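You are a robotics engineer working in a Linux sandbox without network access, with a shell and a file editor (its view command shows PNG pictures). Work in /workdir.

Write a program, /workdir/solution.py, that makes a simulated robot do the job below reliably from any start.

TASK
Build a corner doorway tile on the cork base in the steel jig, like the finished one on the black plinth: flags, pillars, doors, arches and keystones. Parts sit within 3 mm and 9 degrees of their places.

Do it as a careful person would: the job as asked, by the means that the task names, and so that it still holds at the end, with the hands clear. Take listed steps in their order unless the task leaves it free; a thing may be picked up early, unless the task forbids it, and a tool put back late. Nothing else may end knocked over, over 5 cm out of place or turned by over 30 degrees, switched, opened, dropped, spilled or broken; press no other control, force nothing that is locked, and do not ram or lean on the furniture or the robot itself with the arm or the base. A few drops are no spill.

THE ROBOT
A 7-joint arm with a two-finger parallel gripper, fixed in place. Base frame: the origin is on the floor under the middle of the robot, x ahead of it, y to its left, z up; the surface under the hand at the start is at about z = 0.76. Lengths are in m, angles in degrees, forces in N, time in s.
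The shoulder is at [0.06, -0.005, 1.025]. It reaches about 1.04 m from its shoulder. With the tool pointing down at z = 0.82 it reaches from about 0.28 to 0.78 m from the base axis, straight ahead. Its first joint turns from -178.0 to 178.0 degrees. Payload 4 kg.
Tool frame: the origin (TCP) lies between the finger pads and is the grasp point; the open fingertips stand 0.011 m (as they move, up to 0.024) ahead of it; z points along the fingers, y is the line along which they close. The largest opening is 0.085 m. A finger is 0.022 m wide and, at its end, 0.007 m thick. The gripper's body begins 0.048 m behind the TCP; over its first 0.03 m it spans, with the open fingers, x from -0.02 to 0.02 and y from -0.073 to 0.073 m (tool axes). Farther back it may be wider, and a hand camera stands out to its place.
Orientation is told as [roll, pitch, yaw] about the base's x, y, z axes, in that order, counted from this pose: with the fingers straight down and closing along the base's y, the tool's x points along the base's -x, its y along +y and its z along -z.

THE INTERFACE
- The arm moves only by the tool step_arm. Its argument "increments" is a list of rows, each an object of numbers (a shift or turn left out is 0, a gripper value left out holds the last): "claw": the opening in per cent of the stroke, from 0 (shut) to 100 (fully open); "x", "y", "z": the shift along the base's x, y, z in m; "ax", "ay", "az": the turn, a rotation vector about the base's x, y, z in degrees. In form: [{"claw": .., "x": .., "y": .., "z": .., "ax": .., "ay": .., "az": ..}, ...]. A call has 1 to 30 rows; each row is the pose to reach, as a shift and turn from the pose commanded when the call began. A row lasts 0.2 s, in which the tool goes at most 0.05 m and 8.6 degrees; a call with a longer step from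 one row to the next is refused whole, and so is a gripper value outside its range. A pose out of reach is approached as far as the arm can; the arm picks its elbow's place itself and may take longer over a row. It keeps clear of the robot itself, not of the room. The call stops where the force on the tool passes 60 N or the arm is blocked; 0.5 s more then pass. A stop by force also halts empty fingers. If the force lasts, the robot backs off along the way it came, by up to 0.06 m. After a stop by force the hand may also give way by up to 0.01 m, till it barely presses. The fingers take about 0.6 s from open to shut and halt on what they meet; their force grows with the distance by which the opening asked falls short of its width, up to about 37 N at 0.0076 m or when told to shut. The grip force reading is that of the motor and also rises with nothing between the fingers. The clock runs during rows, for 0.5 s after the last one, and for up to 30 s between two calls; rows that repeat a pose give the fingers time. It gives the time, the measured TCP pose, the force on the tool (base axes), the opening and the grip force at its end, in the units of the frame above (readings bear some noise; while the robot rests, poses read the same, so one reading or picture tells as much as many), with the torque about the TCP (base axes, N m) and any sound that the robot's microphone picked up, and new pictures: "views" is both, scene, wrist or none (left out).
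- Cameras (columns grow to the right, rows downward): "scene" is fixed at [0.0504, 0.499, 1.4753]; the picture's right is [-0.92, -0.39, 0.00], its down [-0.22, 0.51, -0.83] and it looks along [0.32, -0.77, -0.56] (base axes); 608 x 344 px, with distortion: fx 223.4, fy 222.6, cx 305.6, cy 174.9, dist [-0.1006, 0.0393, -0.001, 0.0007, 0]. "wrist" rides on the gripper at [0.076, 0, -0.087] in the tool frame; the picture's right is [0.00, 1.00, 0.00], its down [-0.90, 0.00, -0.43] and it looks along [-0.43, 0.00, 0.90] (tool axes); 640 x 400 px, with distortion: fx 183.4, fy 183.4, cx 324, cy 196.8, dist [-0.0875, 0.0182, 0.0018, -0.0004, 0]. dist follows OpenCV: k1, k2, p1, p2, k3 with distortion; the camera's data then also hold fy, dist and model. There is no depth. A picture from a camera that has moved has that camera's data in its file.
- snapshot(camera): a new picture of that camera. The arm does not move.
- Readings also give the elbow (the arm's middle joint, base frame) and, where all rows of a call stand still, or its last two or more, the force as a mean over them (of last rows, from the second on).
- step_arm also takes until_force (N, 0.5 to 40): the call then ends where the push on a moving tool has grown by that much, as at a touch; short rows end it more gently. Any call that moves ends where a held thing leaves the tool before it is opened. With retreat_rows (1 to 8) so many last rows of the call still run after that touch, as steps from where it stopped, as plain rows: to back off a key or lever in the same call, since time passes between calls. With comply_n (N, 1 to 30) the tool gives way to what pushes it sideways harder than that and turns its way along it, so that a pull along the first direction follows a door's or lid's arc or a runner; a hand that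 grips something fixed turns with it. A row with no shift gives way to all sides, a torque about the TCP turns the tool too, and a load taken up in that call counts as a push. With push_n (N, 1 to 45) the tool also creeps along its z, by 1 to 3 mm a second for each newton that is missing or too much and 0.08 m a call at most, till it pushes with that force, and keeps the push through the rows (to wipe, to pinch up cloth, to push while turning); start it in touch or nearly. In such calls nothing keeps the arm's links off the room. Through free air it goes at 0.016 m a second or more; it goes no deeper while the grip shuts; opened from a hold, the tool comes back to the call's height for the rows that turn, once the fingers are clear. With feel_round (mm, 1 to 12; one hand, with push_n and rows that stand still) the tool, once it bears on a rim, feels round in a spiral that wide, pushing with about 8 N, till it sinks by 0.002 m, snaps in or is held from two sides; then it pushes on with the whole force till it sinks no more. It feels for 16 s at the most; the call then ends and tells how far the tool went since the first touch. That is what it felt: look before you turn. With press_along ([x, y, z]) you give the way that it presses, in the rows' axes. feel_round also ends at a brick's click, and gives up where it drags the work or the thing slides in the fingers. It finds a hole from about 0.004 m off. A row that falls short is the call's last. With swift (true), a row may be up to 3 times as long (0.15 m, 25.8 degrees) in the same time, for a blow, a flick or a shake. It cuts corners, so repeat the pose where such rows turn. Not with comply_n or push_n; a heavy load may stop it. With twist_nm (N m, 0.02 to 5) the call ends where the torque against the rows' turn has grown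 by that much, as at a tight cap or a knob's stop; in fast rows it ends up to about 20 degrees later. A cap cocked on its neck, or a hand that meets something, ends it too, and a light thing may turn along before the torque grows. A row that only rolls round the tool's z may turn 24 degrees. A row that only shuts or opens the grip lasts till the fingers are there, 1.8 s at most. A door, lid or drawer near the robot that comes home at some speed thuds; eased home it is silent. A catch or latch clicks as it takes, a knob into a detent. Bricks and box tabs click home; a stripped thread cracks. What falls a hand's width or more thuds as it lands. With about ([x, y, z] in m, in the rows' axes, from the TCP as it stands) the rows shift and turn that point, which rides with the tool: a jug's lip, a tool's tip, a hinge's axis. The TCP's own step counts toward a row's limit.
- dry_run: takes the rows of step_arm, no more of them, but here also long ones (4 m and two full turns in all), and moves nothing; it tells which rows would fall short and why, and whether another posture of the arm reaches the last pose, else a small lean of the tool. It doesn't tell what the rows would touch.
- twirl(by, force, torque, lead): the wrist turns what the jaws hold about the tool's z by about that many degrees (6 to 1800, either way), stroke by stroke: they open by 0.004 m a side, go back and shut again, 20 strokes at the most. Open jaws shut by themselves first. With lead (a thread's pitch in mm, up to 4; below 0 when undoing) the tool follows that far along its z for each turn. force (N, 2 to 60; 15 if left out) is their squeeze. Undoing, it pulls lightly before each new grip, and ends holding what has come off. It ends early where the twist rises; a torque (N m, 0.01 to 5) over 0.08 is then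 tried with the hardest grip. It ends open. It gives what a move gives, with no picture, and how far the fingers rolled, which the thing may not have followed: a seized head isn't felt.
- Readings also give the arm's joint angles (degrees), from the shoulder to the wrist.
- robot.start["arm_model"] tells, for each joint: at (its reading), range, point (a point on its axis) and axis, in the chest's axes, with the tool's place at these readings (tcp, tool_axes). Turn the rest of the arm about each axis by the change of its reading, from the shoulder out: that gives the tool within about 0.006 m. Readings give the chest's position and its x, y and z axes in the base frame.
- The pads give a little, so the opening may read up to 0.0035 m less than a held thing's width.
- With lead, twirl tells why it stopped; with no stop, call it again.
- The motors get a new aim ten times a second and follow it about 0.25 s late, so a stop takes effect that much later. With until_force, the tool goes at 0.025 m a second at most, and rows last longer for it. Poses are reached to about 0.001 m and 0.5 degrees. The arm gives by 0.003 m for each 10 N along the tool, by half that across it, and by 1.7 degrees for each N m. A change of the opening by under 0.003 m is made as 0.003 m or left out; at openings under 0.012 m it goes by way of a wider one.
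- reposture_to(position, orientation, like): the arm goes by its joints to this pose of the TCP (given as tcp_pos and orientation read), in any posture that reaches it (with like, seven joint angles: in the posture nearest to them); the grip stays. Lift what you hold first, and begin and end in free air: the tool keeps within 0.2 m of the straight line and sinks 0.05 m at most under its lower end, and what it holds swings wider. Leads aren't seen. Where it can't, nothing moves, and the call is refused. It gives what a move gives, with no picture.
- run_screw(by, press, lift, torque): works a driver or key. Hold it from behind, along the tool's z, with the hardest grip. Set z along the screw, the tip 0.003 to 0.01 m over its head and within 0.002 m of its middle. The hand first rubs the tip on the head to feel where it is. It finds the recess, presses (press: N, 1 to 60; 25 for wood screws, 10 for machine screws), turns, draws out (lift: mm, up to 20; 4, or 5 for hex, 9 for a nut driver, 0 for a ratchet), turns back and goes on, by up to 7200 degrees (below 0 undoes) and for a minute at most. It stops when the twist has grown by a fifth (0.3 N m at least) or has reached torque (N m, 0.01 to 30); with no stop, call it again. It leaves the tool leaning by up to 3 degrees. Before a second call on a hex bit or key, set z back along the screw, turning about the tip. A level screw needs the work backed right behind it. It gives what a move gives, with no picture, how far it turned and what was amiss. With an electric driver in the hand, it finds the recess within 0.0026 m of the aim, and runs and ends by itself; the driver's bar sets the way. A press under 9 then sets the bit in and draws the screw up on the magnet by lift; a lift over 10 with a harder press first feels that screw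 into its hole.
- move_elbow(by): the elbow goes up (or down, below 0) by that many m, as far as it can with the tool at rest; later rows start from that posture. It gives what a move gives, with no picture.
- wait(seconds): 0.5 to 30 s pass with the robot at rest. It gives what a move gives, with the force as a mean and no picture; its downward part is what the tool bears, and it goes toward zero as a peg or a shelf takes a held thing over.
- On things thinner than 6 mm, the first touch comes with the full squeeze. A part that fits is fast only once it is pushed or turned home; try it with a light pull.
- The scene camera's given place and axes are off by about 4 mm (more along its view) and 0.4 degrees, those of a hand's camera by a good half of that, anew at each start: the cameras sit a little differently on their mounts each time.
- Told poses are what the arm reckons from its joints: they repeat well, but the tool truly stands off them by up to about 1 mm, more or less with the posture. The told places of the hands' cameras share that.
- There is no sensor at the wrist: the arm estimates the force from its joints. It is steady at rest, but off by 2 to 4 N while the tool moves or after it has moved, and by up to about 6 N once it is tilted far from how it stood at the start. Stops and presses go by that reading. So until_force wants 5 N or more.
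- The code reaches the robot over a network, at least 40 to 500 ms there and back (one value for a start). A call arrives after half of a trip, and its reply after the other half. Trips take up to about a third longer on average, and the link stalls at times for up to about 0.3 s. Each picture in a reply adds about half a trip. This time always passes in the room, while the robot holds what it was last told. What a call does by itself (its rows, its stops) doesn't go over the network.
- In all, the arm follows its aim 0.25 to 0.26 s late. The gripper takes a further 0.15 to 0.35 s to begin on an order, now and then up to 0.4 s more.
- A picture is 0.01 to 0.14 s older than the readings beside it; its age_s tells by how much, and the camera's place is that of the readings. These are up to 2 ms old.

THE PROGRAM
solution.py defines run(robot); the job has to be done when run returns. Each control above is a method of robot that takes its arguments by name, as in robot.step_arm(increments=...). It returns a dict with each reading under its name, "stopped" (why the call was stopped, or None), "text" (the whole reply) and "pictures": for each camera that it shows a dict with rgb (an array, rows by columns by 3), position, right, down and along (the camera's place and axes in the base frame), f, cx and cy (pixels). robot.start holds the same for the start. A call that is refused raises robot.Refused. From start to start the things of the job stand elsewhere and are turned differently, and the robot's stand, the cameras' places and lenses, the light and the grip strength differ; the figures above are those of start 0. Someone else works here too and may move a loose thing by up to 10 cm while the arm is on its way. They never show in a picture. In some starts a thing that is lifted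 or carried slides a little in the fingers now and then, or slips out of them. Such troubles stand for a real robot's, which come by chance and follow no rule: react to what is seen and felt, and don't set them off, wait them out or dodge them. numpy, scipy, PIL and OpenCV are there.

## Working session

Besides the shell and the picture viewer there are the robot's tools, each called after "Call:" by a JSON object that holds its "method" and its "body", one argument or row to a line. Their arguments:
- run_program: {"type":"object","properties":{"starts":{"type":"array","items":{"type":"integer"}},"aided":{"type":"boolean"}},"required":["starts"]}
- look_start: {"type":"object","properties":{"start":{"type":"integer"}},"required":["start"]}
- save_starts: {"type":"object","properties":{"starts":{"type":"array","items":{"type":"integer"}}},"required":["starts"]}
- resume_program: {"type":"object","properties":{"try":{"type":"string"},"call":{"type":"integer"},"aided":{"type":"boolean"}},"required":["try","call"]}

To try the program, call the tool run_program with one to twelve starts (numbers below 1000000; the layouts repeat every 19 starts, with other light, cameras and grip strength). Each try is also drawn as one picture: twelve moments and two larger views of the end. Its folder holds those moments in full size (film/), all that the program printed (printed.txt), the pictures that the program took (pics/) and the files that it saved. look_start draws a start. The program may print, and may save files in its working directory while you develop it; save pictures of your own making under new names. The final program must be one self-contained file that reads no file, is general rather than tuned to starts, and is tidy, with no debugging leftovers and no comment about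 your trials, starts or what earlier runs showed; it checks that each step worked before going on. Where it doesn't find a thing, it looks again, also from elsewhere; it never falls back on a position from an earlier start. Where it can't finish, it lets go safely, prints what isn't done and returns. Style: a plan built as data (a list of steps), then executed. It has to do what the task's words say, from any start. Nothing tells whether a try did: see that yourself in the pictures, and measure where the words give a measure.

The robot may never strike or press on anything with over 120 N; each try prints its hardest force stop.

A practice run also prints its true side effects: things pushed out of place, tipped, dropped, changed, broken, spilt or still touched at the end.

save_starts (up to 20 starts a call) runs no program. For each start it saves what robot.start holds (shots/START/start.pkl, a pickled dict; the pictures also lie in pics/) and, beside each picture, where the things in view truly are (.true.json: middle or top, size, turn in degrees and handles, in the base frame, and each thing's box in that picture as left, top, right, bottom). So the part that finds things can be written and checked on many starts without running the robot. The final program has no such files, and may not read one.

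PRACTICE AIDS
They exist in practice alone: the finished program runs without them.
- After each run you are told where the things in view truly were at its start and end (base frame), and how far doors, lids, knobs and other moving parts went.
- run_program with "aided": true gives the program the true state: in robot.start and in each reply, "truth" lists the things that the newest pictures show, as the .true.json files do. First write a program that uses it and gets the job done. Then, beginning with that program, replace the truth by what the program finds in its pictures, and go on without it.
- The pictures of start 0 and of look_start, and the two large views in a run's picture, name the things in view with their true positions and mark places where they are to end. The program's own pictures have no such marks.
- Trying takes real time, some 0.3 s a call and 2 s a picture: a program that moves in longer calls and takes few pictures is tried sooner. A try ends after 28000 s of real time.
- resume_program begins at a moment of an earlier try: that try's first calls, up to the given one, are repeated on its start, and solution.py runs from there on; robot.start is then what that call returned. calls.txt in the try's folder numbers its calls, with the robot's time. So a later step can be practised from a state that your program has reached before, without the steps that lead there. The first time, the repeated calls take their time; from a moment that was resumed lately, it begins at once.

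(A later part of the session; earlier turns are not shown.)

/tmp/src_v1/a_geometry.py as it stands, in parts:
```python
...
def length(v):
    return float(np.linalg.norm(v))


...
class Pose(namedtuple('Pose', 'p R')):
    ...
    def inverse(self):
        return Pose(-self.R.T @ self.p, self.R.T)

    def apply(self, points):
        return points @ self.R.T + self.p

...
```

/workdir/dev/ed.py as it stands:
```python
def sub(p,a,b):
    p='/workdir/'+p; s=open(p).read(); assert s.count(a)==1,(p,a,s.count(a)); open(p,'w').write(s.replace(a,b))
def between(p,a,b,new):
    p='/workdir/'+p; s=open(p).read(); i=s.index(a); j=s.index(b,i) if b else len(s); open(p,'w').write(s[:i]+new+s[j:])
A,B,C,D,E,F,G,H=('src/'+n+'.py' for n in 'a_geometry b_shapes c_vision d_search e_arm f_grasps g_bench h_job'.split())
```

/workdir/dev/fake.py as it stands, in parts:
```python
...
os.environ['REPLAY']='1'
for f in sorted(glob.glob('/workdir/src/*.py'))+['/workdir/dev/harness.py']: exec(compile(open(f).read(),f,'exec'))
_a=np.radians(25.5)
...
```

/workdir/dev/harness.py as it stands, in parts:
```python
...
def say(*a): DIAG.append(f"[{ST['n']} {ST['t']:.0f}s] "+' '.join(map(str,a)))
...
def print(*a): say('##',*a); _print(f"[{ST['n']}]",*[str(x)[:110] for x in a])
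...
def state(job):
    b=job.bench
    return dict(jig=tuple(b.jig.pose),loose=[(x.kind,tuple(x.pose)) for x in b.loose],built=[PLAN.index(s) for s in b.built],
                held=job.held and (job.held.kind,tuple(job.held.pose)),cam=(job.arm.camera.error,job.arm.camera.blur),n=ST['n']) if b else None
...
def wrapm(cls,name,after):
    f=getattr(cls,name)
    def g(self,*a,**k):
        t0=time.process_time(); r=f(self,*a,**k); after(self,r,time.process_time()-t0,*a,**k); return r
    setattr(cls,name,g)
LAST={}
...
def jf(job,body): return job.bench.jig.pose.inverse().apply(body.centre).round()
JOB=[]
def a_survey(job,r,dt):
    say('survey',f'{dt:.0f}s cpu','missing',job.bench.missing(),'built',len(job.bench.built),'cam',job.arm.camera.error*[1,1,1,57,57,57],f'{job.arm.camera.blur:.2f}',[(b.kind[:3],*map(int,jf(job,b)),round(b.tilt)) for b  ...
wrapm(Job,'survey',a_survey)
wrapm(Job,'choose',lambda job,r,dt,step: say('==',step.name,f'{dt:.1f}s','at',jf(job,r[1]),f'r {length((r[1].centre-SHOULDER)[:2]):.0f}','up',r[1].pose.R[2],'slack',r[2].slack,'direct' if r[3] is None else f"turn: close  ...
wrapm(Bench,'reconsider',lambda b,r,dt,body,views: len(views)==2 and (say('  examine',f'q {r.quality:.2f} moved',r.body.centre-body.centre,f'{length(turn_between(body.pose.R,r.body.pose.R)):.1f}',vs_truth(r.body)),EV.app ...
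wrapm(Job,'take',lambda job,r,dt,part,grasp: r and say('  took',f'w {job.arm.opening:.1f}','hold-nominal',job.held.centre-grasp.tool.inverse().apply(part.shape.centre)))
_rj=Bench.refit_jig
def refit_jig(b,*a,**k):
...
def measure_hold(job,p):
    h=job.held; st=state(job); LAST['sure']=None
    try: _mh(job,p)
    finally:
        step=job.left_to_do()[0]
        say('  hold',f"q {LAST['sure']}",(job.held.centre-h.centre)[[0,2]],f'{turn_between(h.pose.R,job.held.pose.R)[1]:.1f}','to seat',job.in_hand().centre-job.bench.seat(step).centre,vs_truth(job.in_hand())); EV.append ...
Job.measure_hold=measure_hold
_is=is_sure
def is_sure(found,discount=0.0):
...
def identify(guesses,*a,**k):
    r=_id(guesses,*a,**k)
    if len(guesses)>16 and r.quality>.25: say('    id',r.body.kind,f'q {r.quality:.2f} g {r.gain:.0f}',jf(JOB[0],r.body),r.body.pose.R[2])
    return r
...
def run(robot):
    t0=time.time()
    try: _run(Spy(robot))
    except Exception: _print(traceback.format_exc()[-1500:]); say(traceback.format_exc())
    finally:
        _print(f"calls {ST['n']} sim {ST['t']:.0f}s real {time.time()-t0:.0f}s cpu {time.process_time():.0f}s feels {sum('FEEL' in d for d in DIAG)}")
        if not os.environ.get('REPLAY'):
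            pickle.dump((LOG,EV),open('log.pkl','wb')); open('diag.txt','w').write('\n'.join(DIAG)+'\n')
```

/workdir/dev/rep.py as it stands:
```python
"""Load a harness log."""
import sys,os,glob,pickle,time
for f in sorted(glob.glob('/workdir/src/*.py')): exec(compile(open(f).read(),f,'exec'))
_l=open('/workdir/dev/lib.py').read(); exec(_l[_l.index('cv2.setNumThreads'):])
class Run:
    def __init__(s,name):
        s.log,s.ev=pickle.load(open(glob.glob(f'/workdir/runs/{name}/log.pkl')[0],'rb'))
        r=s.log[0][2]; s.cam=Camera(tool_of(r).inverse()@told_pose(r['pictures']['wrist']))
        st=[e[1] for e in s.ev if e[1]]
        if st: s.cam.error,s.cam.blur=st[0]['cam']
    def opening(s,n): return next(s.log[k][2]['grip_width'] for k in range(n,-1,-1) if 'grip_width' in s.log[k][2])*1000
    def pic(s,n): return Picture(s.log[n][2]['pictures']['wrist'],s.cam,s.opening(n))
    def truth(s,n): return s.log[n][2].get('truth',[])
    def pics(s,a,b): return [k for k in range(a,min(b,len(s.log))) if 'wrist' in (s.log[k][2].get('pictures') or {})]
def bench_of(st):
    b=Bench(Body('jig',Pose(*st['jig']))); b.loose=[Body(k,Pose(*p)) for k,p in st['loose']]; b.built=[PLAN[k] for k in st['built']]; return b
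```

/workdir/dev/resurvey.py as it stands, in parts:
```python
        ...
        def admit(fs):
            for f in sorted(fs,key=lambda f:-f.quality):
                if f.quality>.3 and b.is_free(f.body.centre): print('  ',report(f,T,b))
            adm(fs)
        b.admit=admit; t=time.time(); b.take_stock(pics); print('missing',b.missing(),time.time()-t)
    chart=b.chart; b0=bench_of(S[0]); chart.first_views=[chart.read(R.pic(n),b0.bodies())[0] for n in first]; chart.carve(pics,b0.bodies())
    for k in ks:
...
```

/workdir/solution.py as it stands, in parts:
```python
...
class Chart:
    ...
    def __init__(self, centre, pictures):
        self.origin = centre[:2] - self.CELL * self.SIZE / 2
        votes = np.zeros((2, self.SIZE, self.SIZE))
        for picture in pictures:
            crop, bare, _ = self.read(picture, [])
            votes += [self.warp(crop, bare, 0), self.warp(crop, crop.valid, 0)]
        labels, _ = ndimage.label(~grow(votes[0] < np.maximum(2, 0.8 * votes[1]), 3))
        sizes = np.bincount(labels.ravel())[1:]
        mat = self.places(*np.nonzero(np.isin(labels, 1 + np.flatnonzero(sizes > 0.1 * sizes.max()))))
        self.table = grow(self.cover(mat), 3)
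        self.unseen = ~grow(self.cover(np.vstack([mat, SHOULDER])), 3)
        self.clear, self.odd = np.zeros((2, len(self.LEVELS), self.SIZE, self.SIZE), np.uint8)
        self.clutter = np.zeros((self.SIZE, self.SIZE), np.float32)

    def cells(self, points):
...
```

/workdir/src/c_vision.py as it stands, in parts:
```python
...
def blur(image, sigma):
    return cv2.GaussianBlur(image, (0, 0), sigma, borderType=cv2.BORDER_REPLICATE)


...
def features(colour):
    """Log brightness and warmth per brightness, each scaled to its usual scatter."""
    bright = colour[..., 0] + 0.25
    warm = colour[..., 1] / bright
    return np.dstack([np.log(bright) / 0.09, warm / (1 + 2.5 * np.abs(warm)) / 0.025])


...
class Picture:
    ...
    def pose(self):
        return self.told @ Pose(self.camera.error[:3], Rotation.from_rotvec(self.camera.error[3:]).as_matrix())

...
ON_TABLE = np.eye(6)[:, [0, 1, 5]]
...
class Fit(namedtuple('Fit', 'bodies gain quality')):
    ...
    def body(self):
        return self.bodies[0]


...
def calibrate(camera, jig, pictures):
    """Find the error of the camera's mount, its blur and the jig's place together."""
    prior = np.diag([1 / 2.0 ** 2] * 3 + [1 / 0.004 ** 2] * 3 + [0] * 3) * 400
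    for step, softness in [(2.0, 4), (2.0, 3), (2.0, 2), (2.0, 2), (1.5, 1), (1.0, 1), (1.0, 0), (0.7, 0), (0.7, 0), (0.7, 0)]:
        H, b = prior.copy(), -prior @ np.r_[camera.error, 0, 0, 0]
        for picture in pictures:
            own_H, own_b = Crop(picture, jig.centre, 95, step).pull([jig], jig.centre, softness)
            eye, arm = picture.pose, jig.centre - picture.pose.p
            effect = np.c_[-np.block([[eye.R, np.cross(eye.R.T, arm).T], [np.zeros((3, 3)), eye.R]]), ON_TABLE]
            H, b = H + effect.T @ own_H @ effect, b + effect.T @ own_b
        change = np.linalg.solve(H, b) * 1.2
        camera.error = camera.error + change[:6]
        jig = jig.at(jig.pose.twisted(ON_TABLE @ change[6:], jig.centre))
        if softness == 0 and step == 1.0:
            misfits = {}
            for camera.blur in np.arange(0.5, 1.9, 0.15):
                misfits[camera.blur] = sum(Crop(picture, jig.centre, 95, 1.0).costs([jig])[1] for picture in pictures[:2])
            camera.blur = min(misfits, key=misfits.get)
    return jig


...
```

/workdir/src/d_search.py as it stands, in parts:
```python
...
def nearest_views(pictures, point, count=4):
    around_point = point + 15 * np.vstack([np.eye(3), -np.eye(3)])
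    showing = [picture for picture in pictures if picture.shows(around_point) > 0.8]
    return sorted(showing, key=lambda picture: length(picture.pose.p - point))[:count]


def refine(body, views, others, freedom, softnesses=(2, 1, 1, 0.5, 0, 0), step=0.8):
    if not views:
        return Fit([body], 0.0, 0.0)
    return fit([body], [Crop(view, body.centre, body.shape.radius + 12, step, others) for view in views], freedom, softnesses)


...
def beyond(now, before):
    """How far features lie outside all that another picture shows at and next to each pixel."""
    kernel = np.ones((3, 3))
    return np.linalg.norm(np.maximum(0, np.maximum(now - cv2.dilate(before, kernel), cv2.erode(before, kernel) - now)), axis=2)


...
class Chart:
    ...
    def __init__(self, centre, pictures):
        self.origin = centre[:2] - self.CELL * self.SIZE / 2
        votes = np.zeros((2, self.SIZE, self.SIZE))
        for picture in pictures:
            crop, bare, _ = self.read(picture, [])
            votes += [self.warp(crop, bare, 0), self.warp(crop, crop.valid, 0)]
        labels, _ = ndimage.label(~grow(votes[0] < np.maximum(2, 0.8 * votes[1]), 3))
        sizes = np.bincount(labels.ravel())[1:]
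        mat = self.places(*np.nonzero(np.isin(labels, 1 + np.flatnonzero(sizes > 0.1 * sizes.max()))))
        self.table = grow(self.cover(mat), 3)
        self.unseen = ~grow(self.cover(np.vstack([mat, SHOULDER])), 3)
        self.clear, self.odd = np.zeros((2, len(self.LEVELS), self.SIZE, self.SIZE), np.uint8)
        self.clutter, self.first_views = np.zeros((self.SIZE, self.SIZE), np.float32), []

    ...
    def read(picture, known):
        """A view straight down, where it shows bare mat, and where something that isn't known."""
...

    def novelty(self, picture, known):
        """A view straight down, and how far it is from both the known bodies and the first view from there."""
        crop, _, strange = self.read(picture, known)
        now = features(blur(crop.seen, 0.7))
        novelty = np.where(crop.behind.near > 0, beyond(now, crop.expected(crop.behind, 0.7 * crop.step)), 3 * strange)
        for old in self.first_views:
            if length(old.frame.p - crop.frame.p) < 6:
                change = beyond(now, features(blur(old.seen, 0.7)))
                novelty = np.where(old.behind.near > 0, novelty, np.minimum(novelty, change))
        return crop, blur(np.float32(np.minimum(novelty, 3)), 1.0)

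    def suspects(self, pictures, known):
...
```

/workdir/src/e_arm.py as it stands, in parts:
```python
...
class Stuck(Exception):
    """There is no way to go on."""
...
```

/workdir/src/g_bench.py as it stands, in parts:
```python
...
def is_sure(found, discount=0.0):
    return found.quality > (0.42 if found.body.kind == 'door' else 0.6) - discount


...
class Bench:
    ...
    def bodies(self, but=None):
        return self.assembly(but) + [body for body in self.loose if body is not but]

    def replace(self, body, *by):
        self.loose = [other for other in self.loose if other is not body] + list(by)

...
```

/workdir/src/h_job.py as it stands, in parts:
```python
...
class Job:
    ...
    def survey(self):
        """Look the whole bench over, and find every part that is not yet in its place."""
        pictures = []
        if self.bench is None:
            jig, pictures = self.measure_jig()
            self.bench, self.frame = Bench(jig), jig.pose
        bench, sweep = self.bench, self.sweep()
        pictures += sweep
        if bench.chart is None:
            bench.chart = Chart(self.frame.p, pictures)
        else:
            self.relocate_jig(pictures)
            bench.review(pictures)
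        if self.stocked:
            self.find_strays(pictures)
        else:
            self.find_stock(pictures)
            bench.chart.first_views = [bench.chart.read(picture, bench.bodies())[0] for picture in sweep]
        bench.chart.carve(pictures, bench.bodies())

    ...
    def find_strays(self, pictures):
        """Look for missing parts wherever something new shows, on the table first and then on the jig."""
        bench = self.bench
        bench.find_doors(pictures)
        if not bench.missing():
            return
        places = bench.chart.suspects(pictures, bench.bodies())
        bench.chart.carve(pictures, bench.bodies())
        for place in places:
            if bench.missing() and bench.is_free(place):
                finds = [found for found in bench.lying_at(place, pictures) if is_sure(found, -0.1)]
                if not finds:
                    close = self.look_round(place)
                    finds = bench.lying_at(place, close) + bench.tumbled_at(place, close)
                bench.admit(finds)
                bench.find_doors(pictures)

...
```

View /tmp/tex_door.png

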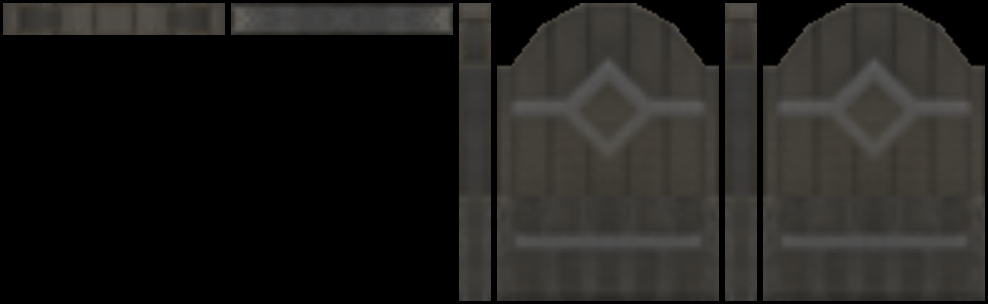

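```bash
cd /workdir; python3 - <<'E'
exec(open('/workdir/dev/ed.py').read())
sub(D,'''        for old in self.first_views:
            if length(old.frame.p - crop.frame.p) < 6:
                change = beyond(now, features(blur(old.seen, 0.7)))
                novelty = np.where(old.behind.near > 0, novelty, np.minimum(novelty, change))
        return crop, blur(np.float32(np.minimum(novelty, 3)), 1.0)
''','''        old = self.read(first, self.first_known)[0]
        change = beyond(now, features(blur(old.seen, 0.7)))
        return crop, blur(np.float32(np.clip(novelty, 0, np.where(old.behind.near > 0, 3, np.minimum(change, 3)))), 1.0)

    def is_old(self, found):
        """Whether a find is only something that lay there from the first."""
        views = nearest_views(self.first_views, found.body.centre)
        return refine(found.body, views, self.first_known, ON_TABLE, ()).quality > max(0.2, found.quality - 0.25)
''')
sub(D,"def novelty(self, picture, known):","def novelty(self, picture, first, known):")
sub(D,'''        for picture in pictures:
            crop, novelty = self.novelty(picture, known)
''','''        for picture, first in zip(pictures, self.first_views):
            crop, novelty = self.novelty(picture, first, known)
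''')
sub(D,"self.clutter, self.first_views = np.zeros((self.SIZE, self.SIZE), np.float32), []","self.clutter = np.zeros((self.SIZE, self.SIZE), np.float32)\n        self.first_views, self.first_known = [], []")
sub(H,"bench.chart.first_views = [bench.chart.read(picture, bench.bodies())[0] for picture in sweep]","bench.chart.first_views, bench.chart.first_known = sweep, bench.bodies()")
sub(H,"                bench.admit(finds)\n","                bench.admit(found for found in finds if not bench.chart.is_old(found))\n")
sub(G,"found.quality > (0.42 if found.body.kind == 'door' else 0.6) - discount","found.quality > {'door': 0.45, 'keystone': 0.66}.get(found.body.kind, 0.6) - discount")
s=open('/workdir/dev/resurvey.py').read().replace("chart.first_views=[chart.read(R.pic(n),b0.bodies())[0] for n in first]","chart.first_views=[R.pic(n) for n in first]; chart.first_known=b0.bodies()"); open('/workdir/dev/resurvey.py','w').write(s)
h='dev/harness.py'
sub(h,"len(views)==2 and (say('  examine'","ST.get('taking') and (say('  examine'")
sub(h,"_rj=Bench.refit_jig",'''_take=Job.take
def take(job,*a):
    ST['taking']=1
    try:
        r=_take(job,*a)
        if r: EV.append(('took',state(job)))
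        return r
    finally: ST['taking']=0
Job.take=take
wrapm(Imprint,'follow',lambda im,r,dt,picture,part,pivot: LAST.setdefault('like',[]).append(round(r[1],2)))
wrapm(Chart,'suspects',lambda c,r,dt,*a: say('  suspects',*[JOB[0].bench.jig.pose.inverse().apply(p).round() for p in r]))
wrapm(Job,'press',lambda job,r,dt,step: say('  PRESS'))
wrapm(Job,'insert',lambda job,r,dt,step: r or print('regrasp',step.name))
LIMIT={'real':1500,'surveys':7}
_sv=Job.survey
def survey(job):
    ST['surveys']=ST.get('surveys',0)+1
    if ST['surveys']>LIMIT['surveys'] or time.time()-ST['t0']>LIMIT['real']: raise Stuck('DEV LIMIT')
    _sv(job)
Job.survey=survey
_rj=Bench.refit_jig''')
sub(h,"st=state(job); LAST['sure']=None","st=state(job); LAST['like']=[]")
sub(h,'''f"q {LAST['sure']}",(job.held.centre-h.centre)[[0,2]]''','''f"like {LAST['like']}",(job.held.pose.p-h.pose.p)[[0,2]]''')
between(h,"_is=is_sure","_fi=Arm","")
sub(h,"    t0=time.time()\n    try: _run","    ST['t0']=t0=time.time(); say(os.getcwd(),list(robot.start))\n    try: _run")
sub(h,"if len(guesses)>16 and r.quality>.25","if len(guesses)>16 and r.quality>.25 and ST['surveys']>1")
sub(h,"[(b.kind[:3],*map(int,jf(job,b)),round(b.tilt)) for b in job.bench.loose]","[(b.kind[:3],*map(int,jf(job,b)),round(b.tilt)) for b in job.bench.loose if b.tilt>.1]")
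E
export OMP_NUM_THREADS=1 OPENBLAS_NUM_THREADS=1; (timeout 550 python3 dev/fake.py 107 > /tmp/o1 2>&1 &  timeout 550 python3 dev/fake.py 100 1 6 9 13 > /tmp/o2 2>&1; wait); cat /tmp/o1 /tmp/o2; grep -e '==' -e '##' -e HIT -e LIMIT -e DROP -e survey /tmp/fake100.txt | cut -c1-200
```

```text
[92] first jamb flag: a pose is out of reach
[124] first jamb flag: a pose is out of reach
[156] first jamb flag: a pose is out of reach
[188] first jamb flag: a pose is out of reach
[220] first jamb flag: a pose is out of reach
[252] first jamb flag: a pose is out of reach
[284] first jamb flag: a pose is out of reach
[285] Stopped: DEV LIMIT.
[286] Not done: first jamb flag, second jamb flag, corner flag, corner pillar, first jamb, second jamb, first door, 
calls 286 sim 179s real 150s cpu 150s feels 0
[61] inner flag: the held thing left the tool
[168] inner flag: the held thing left the tool
[253] first jamb flag: the held thing left the tool
[358] second jamb flag: the held thing left the tool
[698] The tile is built.
calls 698 sim 561s real 246s cpu 245s feels 0
[50 30s] survey 53s cpu missing [] built 0 cam [ 0.  0.  0.  0.  0. -0.] 0.80 []
[50 30s] == inner flag 0.1s at [-154.   35.    4.] r 668 up [0. 0. 1.] slack 7 direct
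[60 40s] DROPPED plain flag [-162.1   60.4   18.2] [ 0. -1.  0.]
[61 40s] ## inner flag: the held thing left the tool
[93 58s] survey 23s cpu missing [] built 0 cam [ 0.  0.  0.  0.  0. -0.] 0.80 [('pla', -162, 60, 18, 90)]
[93 58s] == inner flag 0.3s at [-162.   60.   18.] r 694 up [ 0. -1.  0.] slack 7 turn: close [-0. -0. -1.] slants 0 0 -> up [ 0. -1.  0.] at [-120.   -8.   18.]
[109 72s] == inner flag 0.3s at [-120.   -8.   18.] r 613 up [ 0. -1.  0.] slack 7 turn: close [-0. -0. -1.] slants 0 0 -> up [ 0. -1.  0.] at [-120.   -8.   18.]
[125 81s] == inner flag 0.3s at [-120.   -8.   18.] r 613 up [ 0. -1.  0.] slack 7 turn: close [-0. -0. -1.] slants 0 0 -> up [ 0. -1.  0.] at [-120.   -8.   18.]
[141 90s] == inner flag 0.4s at [-120.   -8.   18.] r 613 up [ 0. -1.  0.] slack 7 turn: close [-0. -0. -1.] slants 0 0 -> up [ 0. -1.  0.] at [-120.   -8.   18.]
[157 99s] == inner flag 0.3s at [-120.   -8.   18.] r 613 up [ 0. -1.  0.] slack 7 turn: close [-0. -0. -1.] slants 0 0 -> up [ 0. -1.  0.] at [-120.   -8.   18.]
[167 106s] DROPPED plain flag [-110.3  -28.8   18.2] [0. 1. 0.]
[168 106s] ## inner flag: the held thing left the tool
[200 123s] survey 19s cpu missing [] built 0 cam [ 0.  0.  0.  0.  0. -0.] 0.80 [('pla', -110, -29, 18, 90)]
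[200 123s] == inner flag 0.3s at [-110.  -29.   18.] r 591 up [0. 1. 0.] slack 7 turn: close [-1. -0. -0.] slants 20 70 -> up [0. 0. 1.] at [-104.   -8.    4.]
[211 134s] LIMIT [-49.4  83.1   0.    0.   20.2 122.4 -59.4]
[211 134s] LIMIT [-47.1  83.    0.    0.   25.8 123.  -61.7]
[211 134s] LIMIT [-44.9  78.7   0.   10.3  29.7 117.9 -67.2]
[217 140s] == inner flag 0.0s at [-104.   -8.    4.] r 605 up [0. 0. 1.] slack 7 direct
[242 166s] == first jamb flag 0.0s at [-112.  -90.    4.] r 541 up [0. 0. 1.] slack 7 direct
[252 175s] DROPPED holed flag [-166.9 -143.6   18.2] [ 0. -1.  0.]
[253 175s] ## first jamb flag: the held thing left the tool
[285 195s] survey 19s cpu missing [] built 1 cam [ 0.  0.  0.  0.  0. -0.] 0.80 [('hol', -167, -144, 18, 90)]
[285 195s] == first jamb flag 0.0s at [-91. 118.   4.] r 710 up [0. 0. 1.] slack 7 direct
[309 217s] == second jamb flag 0.2s at [-167. -144.   18.] r 536 up [ 0. -1.  0.] slack 7 turn: close [0. 0. 1.] slants 0 0 -> up [ 0. -1.  0.] at [-136.  -88.   18.]
[325 230s] == second jamb flag 0.3s at [-136.  -88.   18.] r 557 up [ 0. -1.  0.] slack 7 turn: close [1. 0. 0.] slants 40 50 -> up [0. 0. 1.] at [-136.  -88.    4.]
[344 247s] == second jamb flag 0.0s at [-136.  -88.    4.] r 557 up [0. 0. 1.] slack 7 direct
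[357 258s] DROPPED holed flag [-104.8  -89.3   18.2] [1. 0. 0.]
[358 258s] ## second jamb flag: the held thing left the tool
[390 275s] survey 18s cpu missing [] built 2 cam [ 0.  0.  0.  0.  0. -0.] 0.80 [('hol', -105, -89, 18, 90)]
[390 275s] == second jamb flag 0.4s at [-105.  -89.   18.] r 538 up [1. 0. 0.] slack 7 turn: close [0. 1. 0.] slants 20 70 -> up [0. 0. 1.] at [-104.   -8.    4.]
[407 294s] == second jamb flag 0.0s at [-104.   -8.    4.] r 605 up [0. 0. 1.] slack 7 direct
[432 316s] == corner flag 0.3s at [-187.  126.    4.] r 763 up [0. 0. 1.] slack 7 turn: close [1. 0. 0.] slants 10 10 -> up [0. 0. 1.] at [-136.  -24.    4.]
[448 331s] == corner flag 0.1s at [-136.  -24.    4.] r 609 up [0. 0. 1.] slack 7 direct
[464 343s] HIT holed flag [ 296.8 -543.9  798.6]
[473 350s] == corner pillar 0.0s at [ 260. -120.   38.] r 408 up [0. 0. 1.] slack 7 direct
[496 371s] == first jamb 0.0s at [ 148. -150.   28.] r 380 up [0. 0. 1.] slack 7 direct
[519 392s] == second jamb 0.0s at [ 371. -164.   28.] r 395 up [0. 0. 1.] slack 7 direct
[543 419s] == first door 0.0s at [199. -48.  34.] r 477 up [0. 0. 1.] slack 7 direct
[566 443s] == second door 0.0s at [224. -15.  35.] r 510 up [0. 0. 1.] slack 7 direct
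[589 470s] == first arch 0.0s at [  39. -124.   13.] r 436 up [0. 0. 1.] slack 7 direct
[612 489s] == second arch 0.0s at [ 200. -147.   13.] r 378 up [0. 0. 1.] slack 7 direct
[635 512s] == first keystone 0.1s at [ 110. -111.    8.] r 426 up [0. 0. 1.] slack 7 direct
[658 531s] == second keystone 1.0s at [-208.   67.    8.] r 725 up [0. 0. 1.] slack 4 turn: close [0. 1. 0.] slants 10 10 -> up [0. 0. 1.] at [-152.  -40.    8.]
[674 543s] == second keystone 0.0s at [-152.  -40.    8.] r 605 up [0. 0. 1.] slack 7 direct
[698 561s] ## The tile is built.
```

```bash
cd /workdir; ls; wc -l src/*.py dev/*.py; cat src/a_geometry.py src/b_shapes.py
```

```text
data
dev
pics
runs
shots
solution.py
src
start0
    92 src/a_geometry.py
   163 src/b_shapes.py
   272 src/c_vision.py
   214 src/d_search.py
   121 src/e_arm.py
   142 src/f_grasps.py
   161 src/g_bench.py
   405 src/h_job.py
   104 src/y_patterns.py
    73 dev/base.py
    20 dev/collect.py
     5 dev/ed.py
    15 dev/ex1.py
    21 dev/ex2.py
    26 dev/ex3.py
    67 dev/ex4.py
    40 dev/ex5.py
    51 dev/ex6.py
    87 dev/ex7.py
    62 dev/ex8.py
    57 dev/ex9.py
    80 dev/fake.py
   102 dev/harness.py
     7 dev/layouts.py
    64 dev/learn.py
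    20 dev/learn2.py
    32 dev/lib.py
    85 dev/motion.py
    35 dev/pack.py
    16 dev/rep.py
    37 dev/resurvey.py
    60 dev/sheet.py
  2736 total
import base64
import bz2
import functools
import itertools
import math
from collections import Counter, namedtuple

import cv2
import numpy as np
from scipy import ndimage
from scipy.spatial import ConvexHull, cKDTree
from scipy.spatial.transform import Rotation

TABLE = 760.0
SHOULDER = np.array([60.0, 0.0, 1025.0])
X, Y, UP = np.eye(3)
FLAT = np.array([1.0, 1.0, 0.0])


# ---------------------------------------------------------------- geometry

def turn(vector):
    return Rotation.from_rotvec(vector, degrees=True).as_matrix()


def rz(angle):
    c, s = math.cos(math.radians(angle)), math.sin(math.radians(angle))
    return np.array([[c, -s, 0], [s, c, 0], [0, 0, 1.0]])


def ry(angle):
    c, s = math.cos(math.radians(angle)), math.sin(math.radians(angle))
    return np.array([[c, 0, s], [0, 1.0, 0], [-s, 0, c]])


def turn_between(a, b):
    return Rotation.from_matrix(b @ a.T).as_rotvec(degrees=True)


def length(v):
    return float(np.linalg.norm(v))


def unit(v):
    return v / length(v)


def heading(v):
    return math.degrees(math.atan2(v[1], v[0]))


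def angle_between(a, b):
    return math.degrees(math.atan2(length(np.cross(a, b)), a @ b))


def wrap(angle, period=360.0):
    return (angle + period / 2) % period - period / 2


def at_height(p, z):
    return np.array([p[0], p[1], z], float)


def aligning(a, b):
    """The shortest turn that takes the direction a to b."""
    axis = np.cross(a, b)
    if length(axis) < 1e-6:
        axis = np.cross(a, np.eye(3)[np.argmin(np.abs(a))])
    return turn(unit(axis) * angle_between(a, b))


class Pose(namedtuple('Pose', 'p R')):
    def __matmul__(self, other):
        return Pose(self.p + self.R @ other.p, self.R @ other.R)

    def inverse(self):
        return Pose(-self.R.T @ self.p, self.R.T)

    def apply(self, points):
        return points @ self.R.T + self.p

    def shifted(self, by):
        return Pose(self.p + by, self.R)

    def twisted(self, twist, about):
        """Shifted by twist[:3] and turned by twist[3:] (radians) about a point."""
        R = Rotation.from_rotvec(twist[3:]).as_matrix()
        return Pose(about + twist[:3] + R @ (self.p - about), R @ self.R)


def level_pose(x, y, z, yaw):
    return Pose(np.array([x, y, z], float), rz(yaw))


# ---------------------------------------------------------------- the things
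# Colours are (brightness, warmth), both counted in the brightness of the mat.

MAT, STONE, OCHRE, CREAM = (1.0, 0.0), (1.9, 0.27), (1.6, 1.3), (2.3, 0.65)
STEEL, BLACK, CORK, BEECH, OAK = (2.4, 0.37), (0.5, 0.1), (1.65, 1.15), (1.5, 0.93), (0.75, 0.17)


def box(x, y, z, colour=STONE):
    return np.array(list(itertools.product(x, y, z)), float), colour


def prism(outline, half_depth, colour=STONE):
    return np.array([(x, y, z) for x, z in outline for y in (-half_depth, half_depth)], float), colour


def peg(x, y, foot, top, colour=CREAM):
    rings = ((3.1, foot), (3.1, top - 3), (2.2, top))
    return np.array([(x + a * r, y + b * r, z) for r, z in rings for a in (-1, 1) for b in (-1, 1)]), colour


def stud(x, y, foot, top):
    return np.array([(x, y, z) + rz(a) @ X * 2.9 for a in range(0, 360, 45) for z in (foot, top)]), STEEL


def around(*pieces):
    return [(corners @ rz(a).T, colour) for corners, colour in pieces for a in (0, 90, 180, 270)]


PIECES = {
    'plain flag': [box((-18.2, 18.2), (-18.2, 18.2), (0, 7.4))],
    'holed flag': [box((-18.2, 18.2), (-18.2, 18.2), (0, 7.4))],
    'pillar': [box((-9.2, 5.6), (-5.6, 9.2), (0, 75.2)), box((5.6, 9.2), (4.2, 9.2), (0, 75.2)),
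               box((-9.2, -4.2), (-9.2, -5.6), (0, 75.2)), box((4.2, 9.2), (-9.2, -4.2), (0, 75.2))],
    'jamb': [box((-5.6, 9.2), (-9.2, 9.2), (0, 47.2)), box((-9.2, -5.6), (4.2, 9.2), (0, 47.2)),
             box((-9.2, -5.6), (-9.2, -4.2), (0, 47.2)), peg(0, 0, 47.2, 55.6)],
    'door': [box((-21.8, 21.8), (-2.8, 2.8), (0, 46.6), OAK),
             prism([(-19, 46.6), (19, 46.6), (13, 54.7), (5, 58.9), (-5, 58.9), (-13, 54.7)], 2.8, OAK)],
    'arch': [prism([(-26.5, 1.5), (-14.3, 12.3), (-17, 26.8), (-26.5, 26.8)], 9.2),
             prism([(-1.7, 12.3), (11.5, 0), (29.5, 0), (29.5, 26.8), (1, 26.8)], 9.2),
             box((-14.5, -1.5), (-9.2, 9.2), (12.3, 16)), box((-30, -26.5), (-2.9, 2.9), (0, 26.8))],
    'keystone': [prism([(-5.7, 0), (5.7, 0), (8.4, 15.9), (-8.4, 15.9)], 10.2, OCHRE)],
    'holder': [box((-30, 30), (-17.3, 17.3), (0, 18.8), BEECH), box((-30, 30), (24.7, 43), (0, 18.8), BEECH),
               box((-30, 30), (-43, -24.7), (0, 18.8), BEECH), box((-29, 29), (-25, 25), (0, 5), BLACK)],
    'jig': [box((-59.9, 59.9), (-59.9, 59.9), (0, 6.4), STEEL), box((-38, 38), (-38, 38), (6.4, 12), CORK),
            *around(box((38, 49.8), (-13.8, 13.8), (6.4, 9.6), BLACK), stud(45, 0, 9.6, 10.9)),
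            peg(-28.5, 28.5, 12, 33), peg(28.5, 28.5, 12, 33), peg(-28.5, -28.5, 12, 33), peg(19, -19, 12, 16.6)],
}


class Shape:
    """A solid made of convex pieces, with its stones' pattern where it has one."""

    def __init__(self, kind):
        self.pieces, sides, planes, colours, side_of = [], {}, [], [], []
        for corners, colour in PIECES[kind]:
            own = np.unique(ConvexHull(corners).equations.round(4) + 0.0, axis=0)
            self.pieces.append((corners, slice(len(planes), len(planes) + len(own))))
            for plane in own:
                planes.append(plane)
                colours.append(colour)
                side_of.append(sides.setdefault((colour, *plane[:3].round()), len(sides)))
        self.planes, self.colours, self.side_of = np.array(planes), np.float32(colours), np.array(side_of)
        self.corners = np.vstack([corners for corners, _ in self.pieces])
        self.low, self.high = self.corners.min(0), self.corners.max(0)
        self.centre = (self.low + self.high) / 2
        self.radius = np.linalg.norm(self.corners - self.centre, axis=1).max()
        self.pattern, self.rests = None, [UP]
        if kind not in ('jig', 'holder'):
            counts = np.round(self.high - self.low).astype(int) + 1
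            self.pitch = (self.high - self.low) / (counts - 1)
            grid = self.low + self.pitch * np.moveaxis(np.indices(counts), 0, -1)
            inside = self.outside_by(grid) < 0.5
            self.shell = inside & ~ndimage.binary_erosion(inside)
            self.skin = grid[self.shell]
            self.balance = grid[inside].mean(0)
            self.rests += [up for up in self.steady_faces() if angle_between(up, UP) > 5]

    def steady_faces(self):
        """The directions that point up in each of the ways that the solid can lie."""
        for plane in np.unique(ConvexHull(self.corners).equations.round(3) + 0.0, axis=0):
            up = -unit(plane[:3])
            corners = (self.corners - self.balance) @ aligning(up, UP).T
            low = corners[:, 2].min()
            foot = ConvexHull(corners[corners[:, 2] < low + 0.2, :2])
            if foot.equations[:, 2].max() < 0.11 * low:
                yield up

    def outside_by(self, points):
        beyond = points @ self.planes[:, :3].T + self.planes[:, 3]
        return np.min([beyond[..., own].max(-1) for _, own in self.pieces], axis=0)

    def paint(self, colours):
        """Spread one colour for each point of the skin over a grid of half the pitch."""
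        volume = np.zeros(self.shell.shape + (2,), np.float32)
        volume[self.shell] = colours
        volume = volume[tuple(ndimage.distance_transform_edt(~self.shell, return_distances=False, return_indices=True))]
        self.pattern = ndimage.zoom(volume, [(2 * n - 1) / n for n in self.shell.shape] + [1], order=1)

    def colour_at(self, points, faces):
        if self.pattern is None:
            return self.colours[faces]
        cells = np.clip(np.rint(2 * (points - self.low) / self.pitch).astype(int), 0, np.array(self.pattern.shape[:3]) - 1)
        return self.pattern[tuple(cells.T)]


SHAPES = {kind: Shape(kind) for kind in PIECES}


class Body:
    def __init__(self, kind, pose):
        self.kind, self.shape, self.pose = kind, SHAPES[kind], pose

    @property
    def centre(self):
        return self.pose.apply(self.shape.centre)

    @property
    def corners(self):
        return self.pose.apply(self.shape.corners)

    @property
    def tilt(self):
        return angle_between(self.pose.R[:, 2], UP)

    @property
    def glow(self):
        """How much warm light falls on its sides from below: the holder throws that on a door that stands in it."""
        return 3.6 if self.kind == 'door' and abs(self.pose.p[2] - TABLE - 5) < 1 and self.tilt < 5 else 0.0

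    def at(self, pose):
        return Body(self.kind, pose)


def lying(kind, R, place):
    """A body of this attitude on the table, its middle over a place."""
    shape = SHAPES[kind]
    return Body(kind, Pose(at_height(place[:2] - (R @ shape.centre)[:2], TABLE - (shape.corners @ R[2]).min()), R))


def tip_ahead(opening):
    """How far the fingertips stand ahead of the TCP."""
    return math.sqrt(57.15 ** 2 - (opening / 2 - 5) ** 2) - 33.1


def hand_boxes(opening):
    """The hand as boxes in the tool's frame: fingers, linkage and palm, then camera and wrist."""
    h, t = opening / 2, tip_ahead(opening)
    finger = [((-11, 11), (h, h + 7.5), (t - 20, t)), ((-12, 12), (h, h + 14), (t - 38, t - 20)),
              ((-19, 19), (min(h, 8), h + 32), (t - 62, t - 38))]
    rest = [((-20, 20), (-73, 73), (-95, t - 62)), ((-38, 38), (-46, 46), (-160, -78)),
            ((38, 106), (-23, 23), (-135, -76)), ((-48, 100), (-48, 48), (-310, -150))]
    return finger + [(x, (-y[1], -y[0]), z) for x, y, z in finger] + rest


def box_points(spans, pitch):
    """Points all over the faces of a box."""
    axes = [np.linspace(a, b, 2 + int((b - a) / pitch)) for a, b in spans]
    grid = np.stack(np.meshgrid(*axes, indexing='ij'), -1)
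    shell = np.ones(grid.shape[:3], bool)
    shell[1:-1, 1:-1, 1:-1] = False
    return grid[shell]
```

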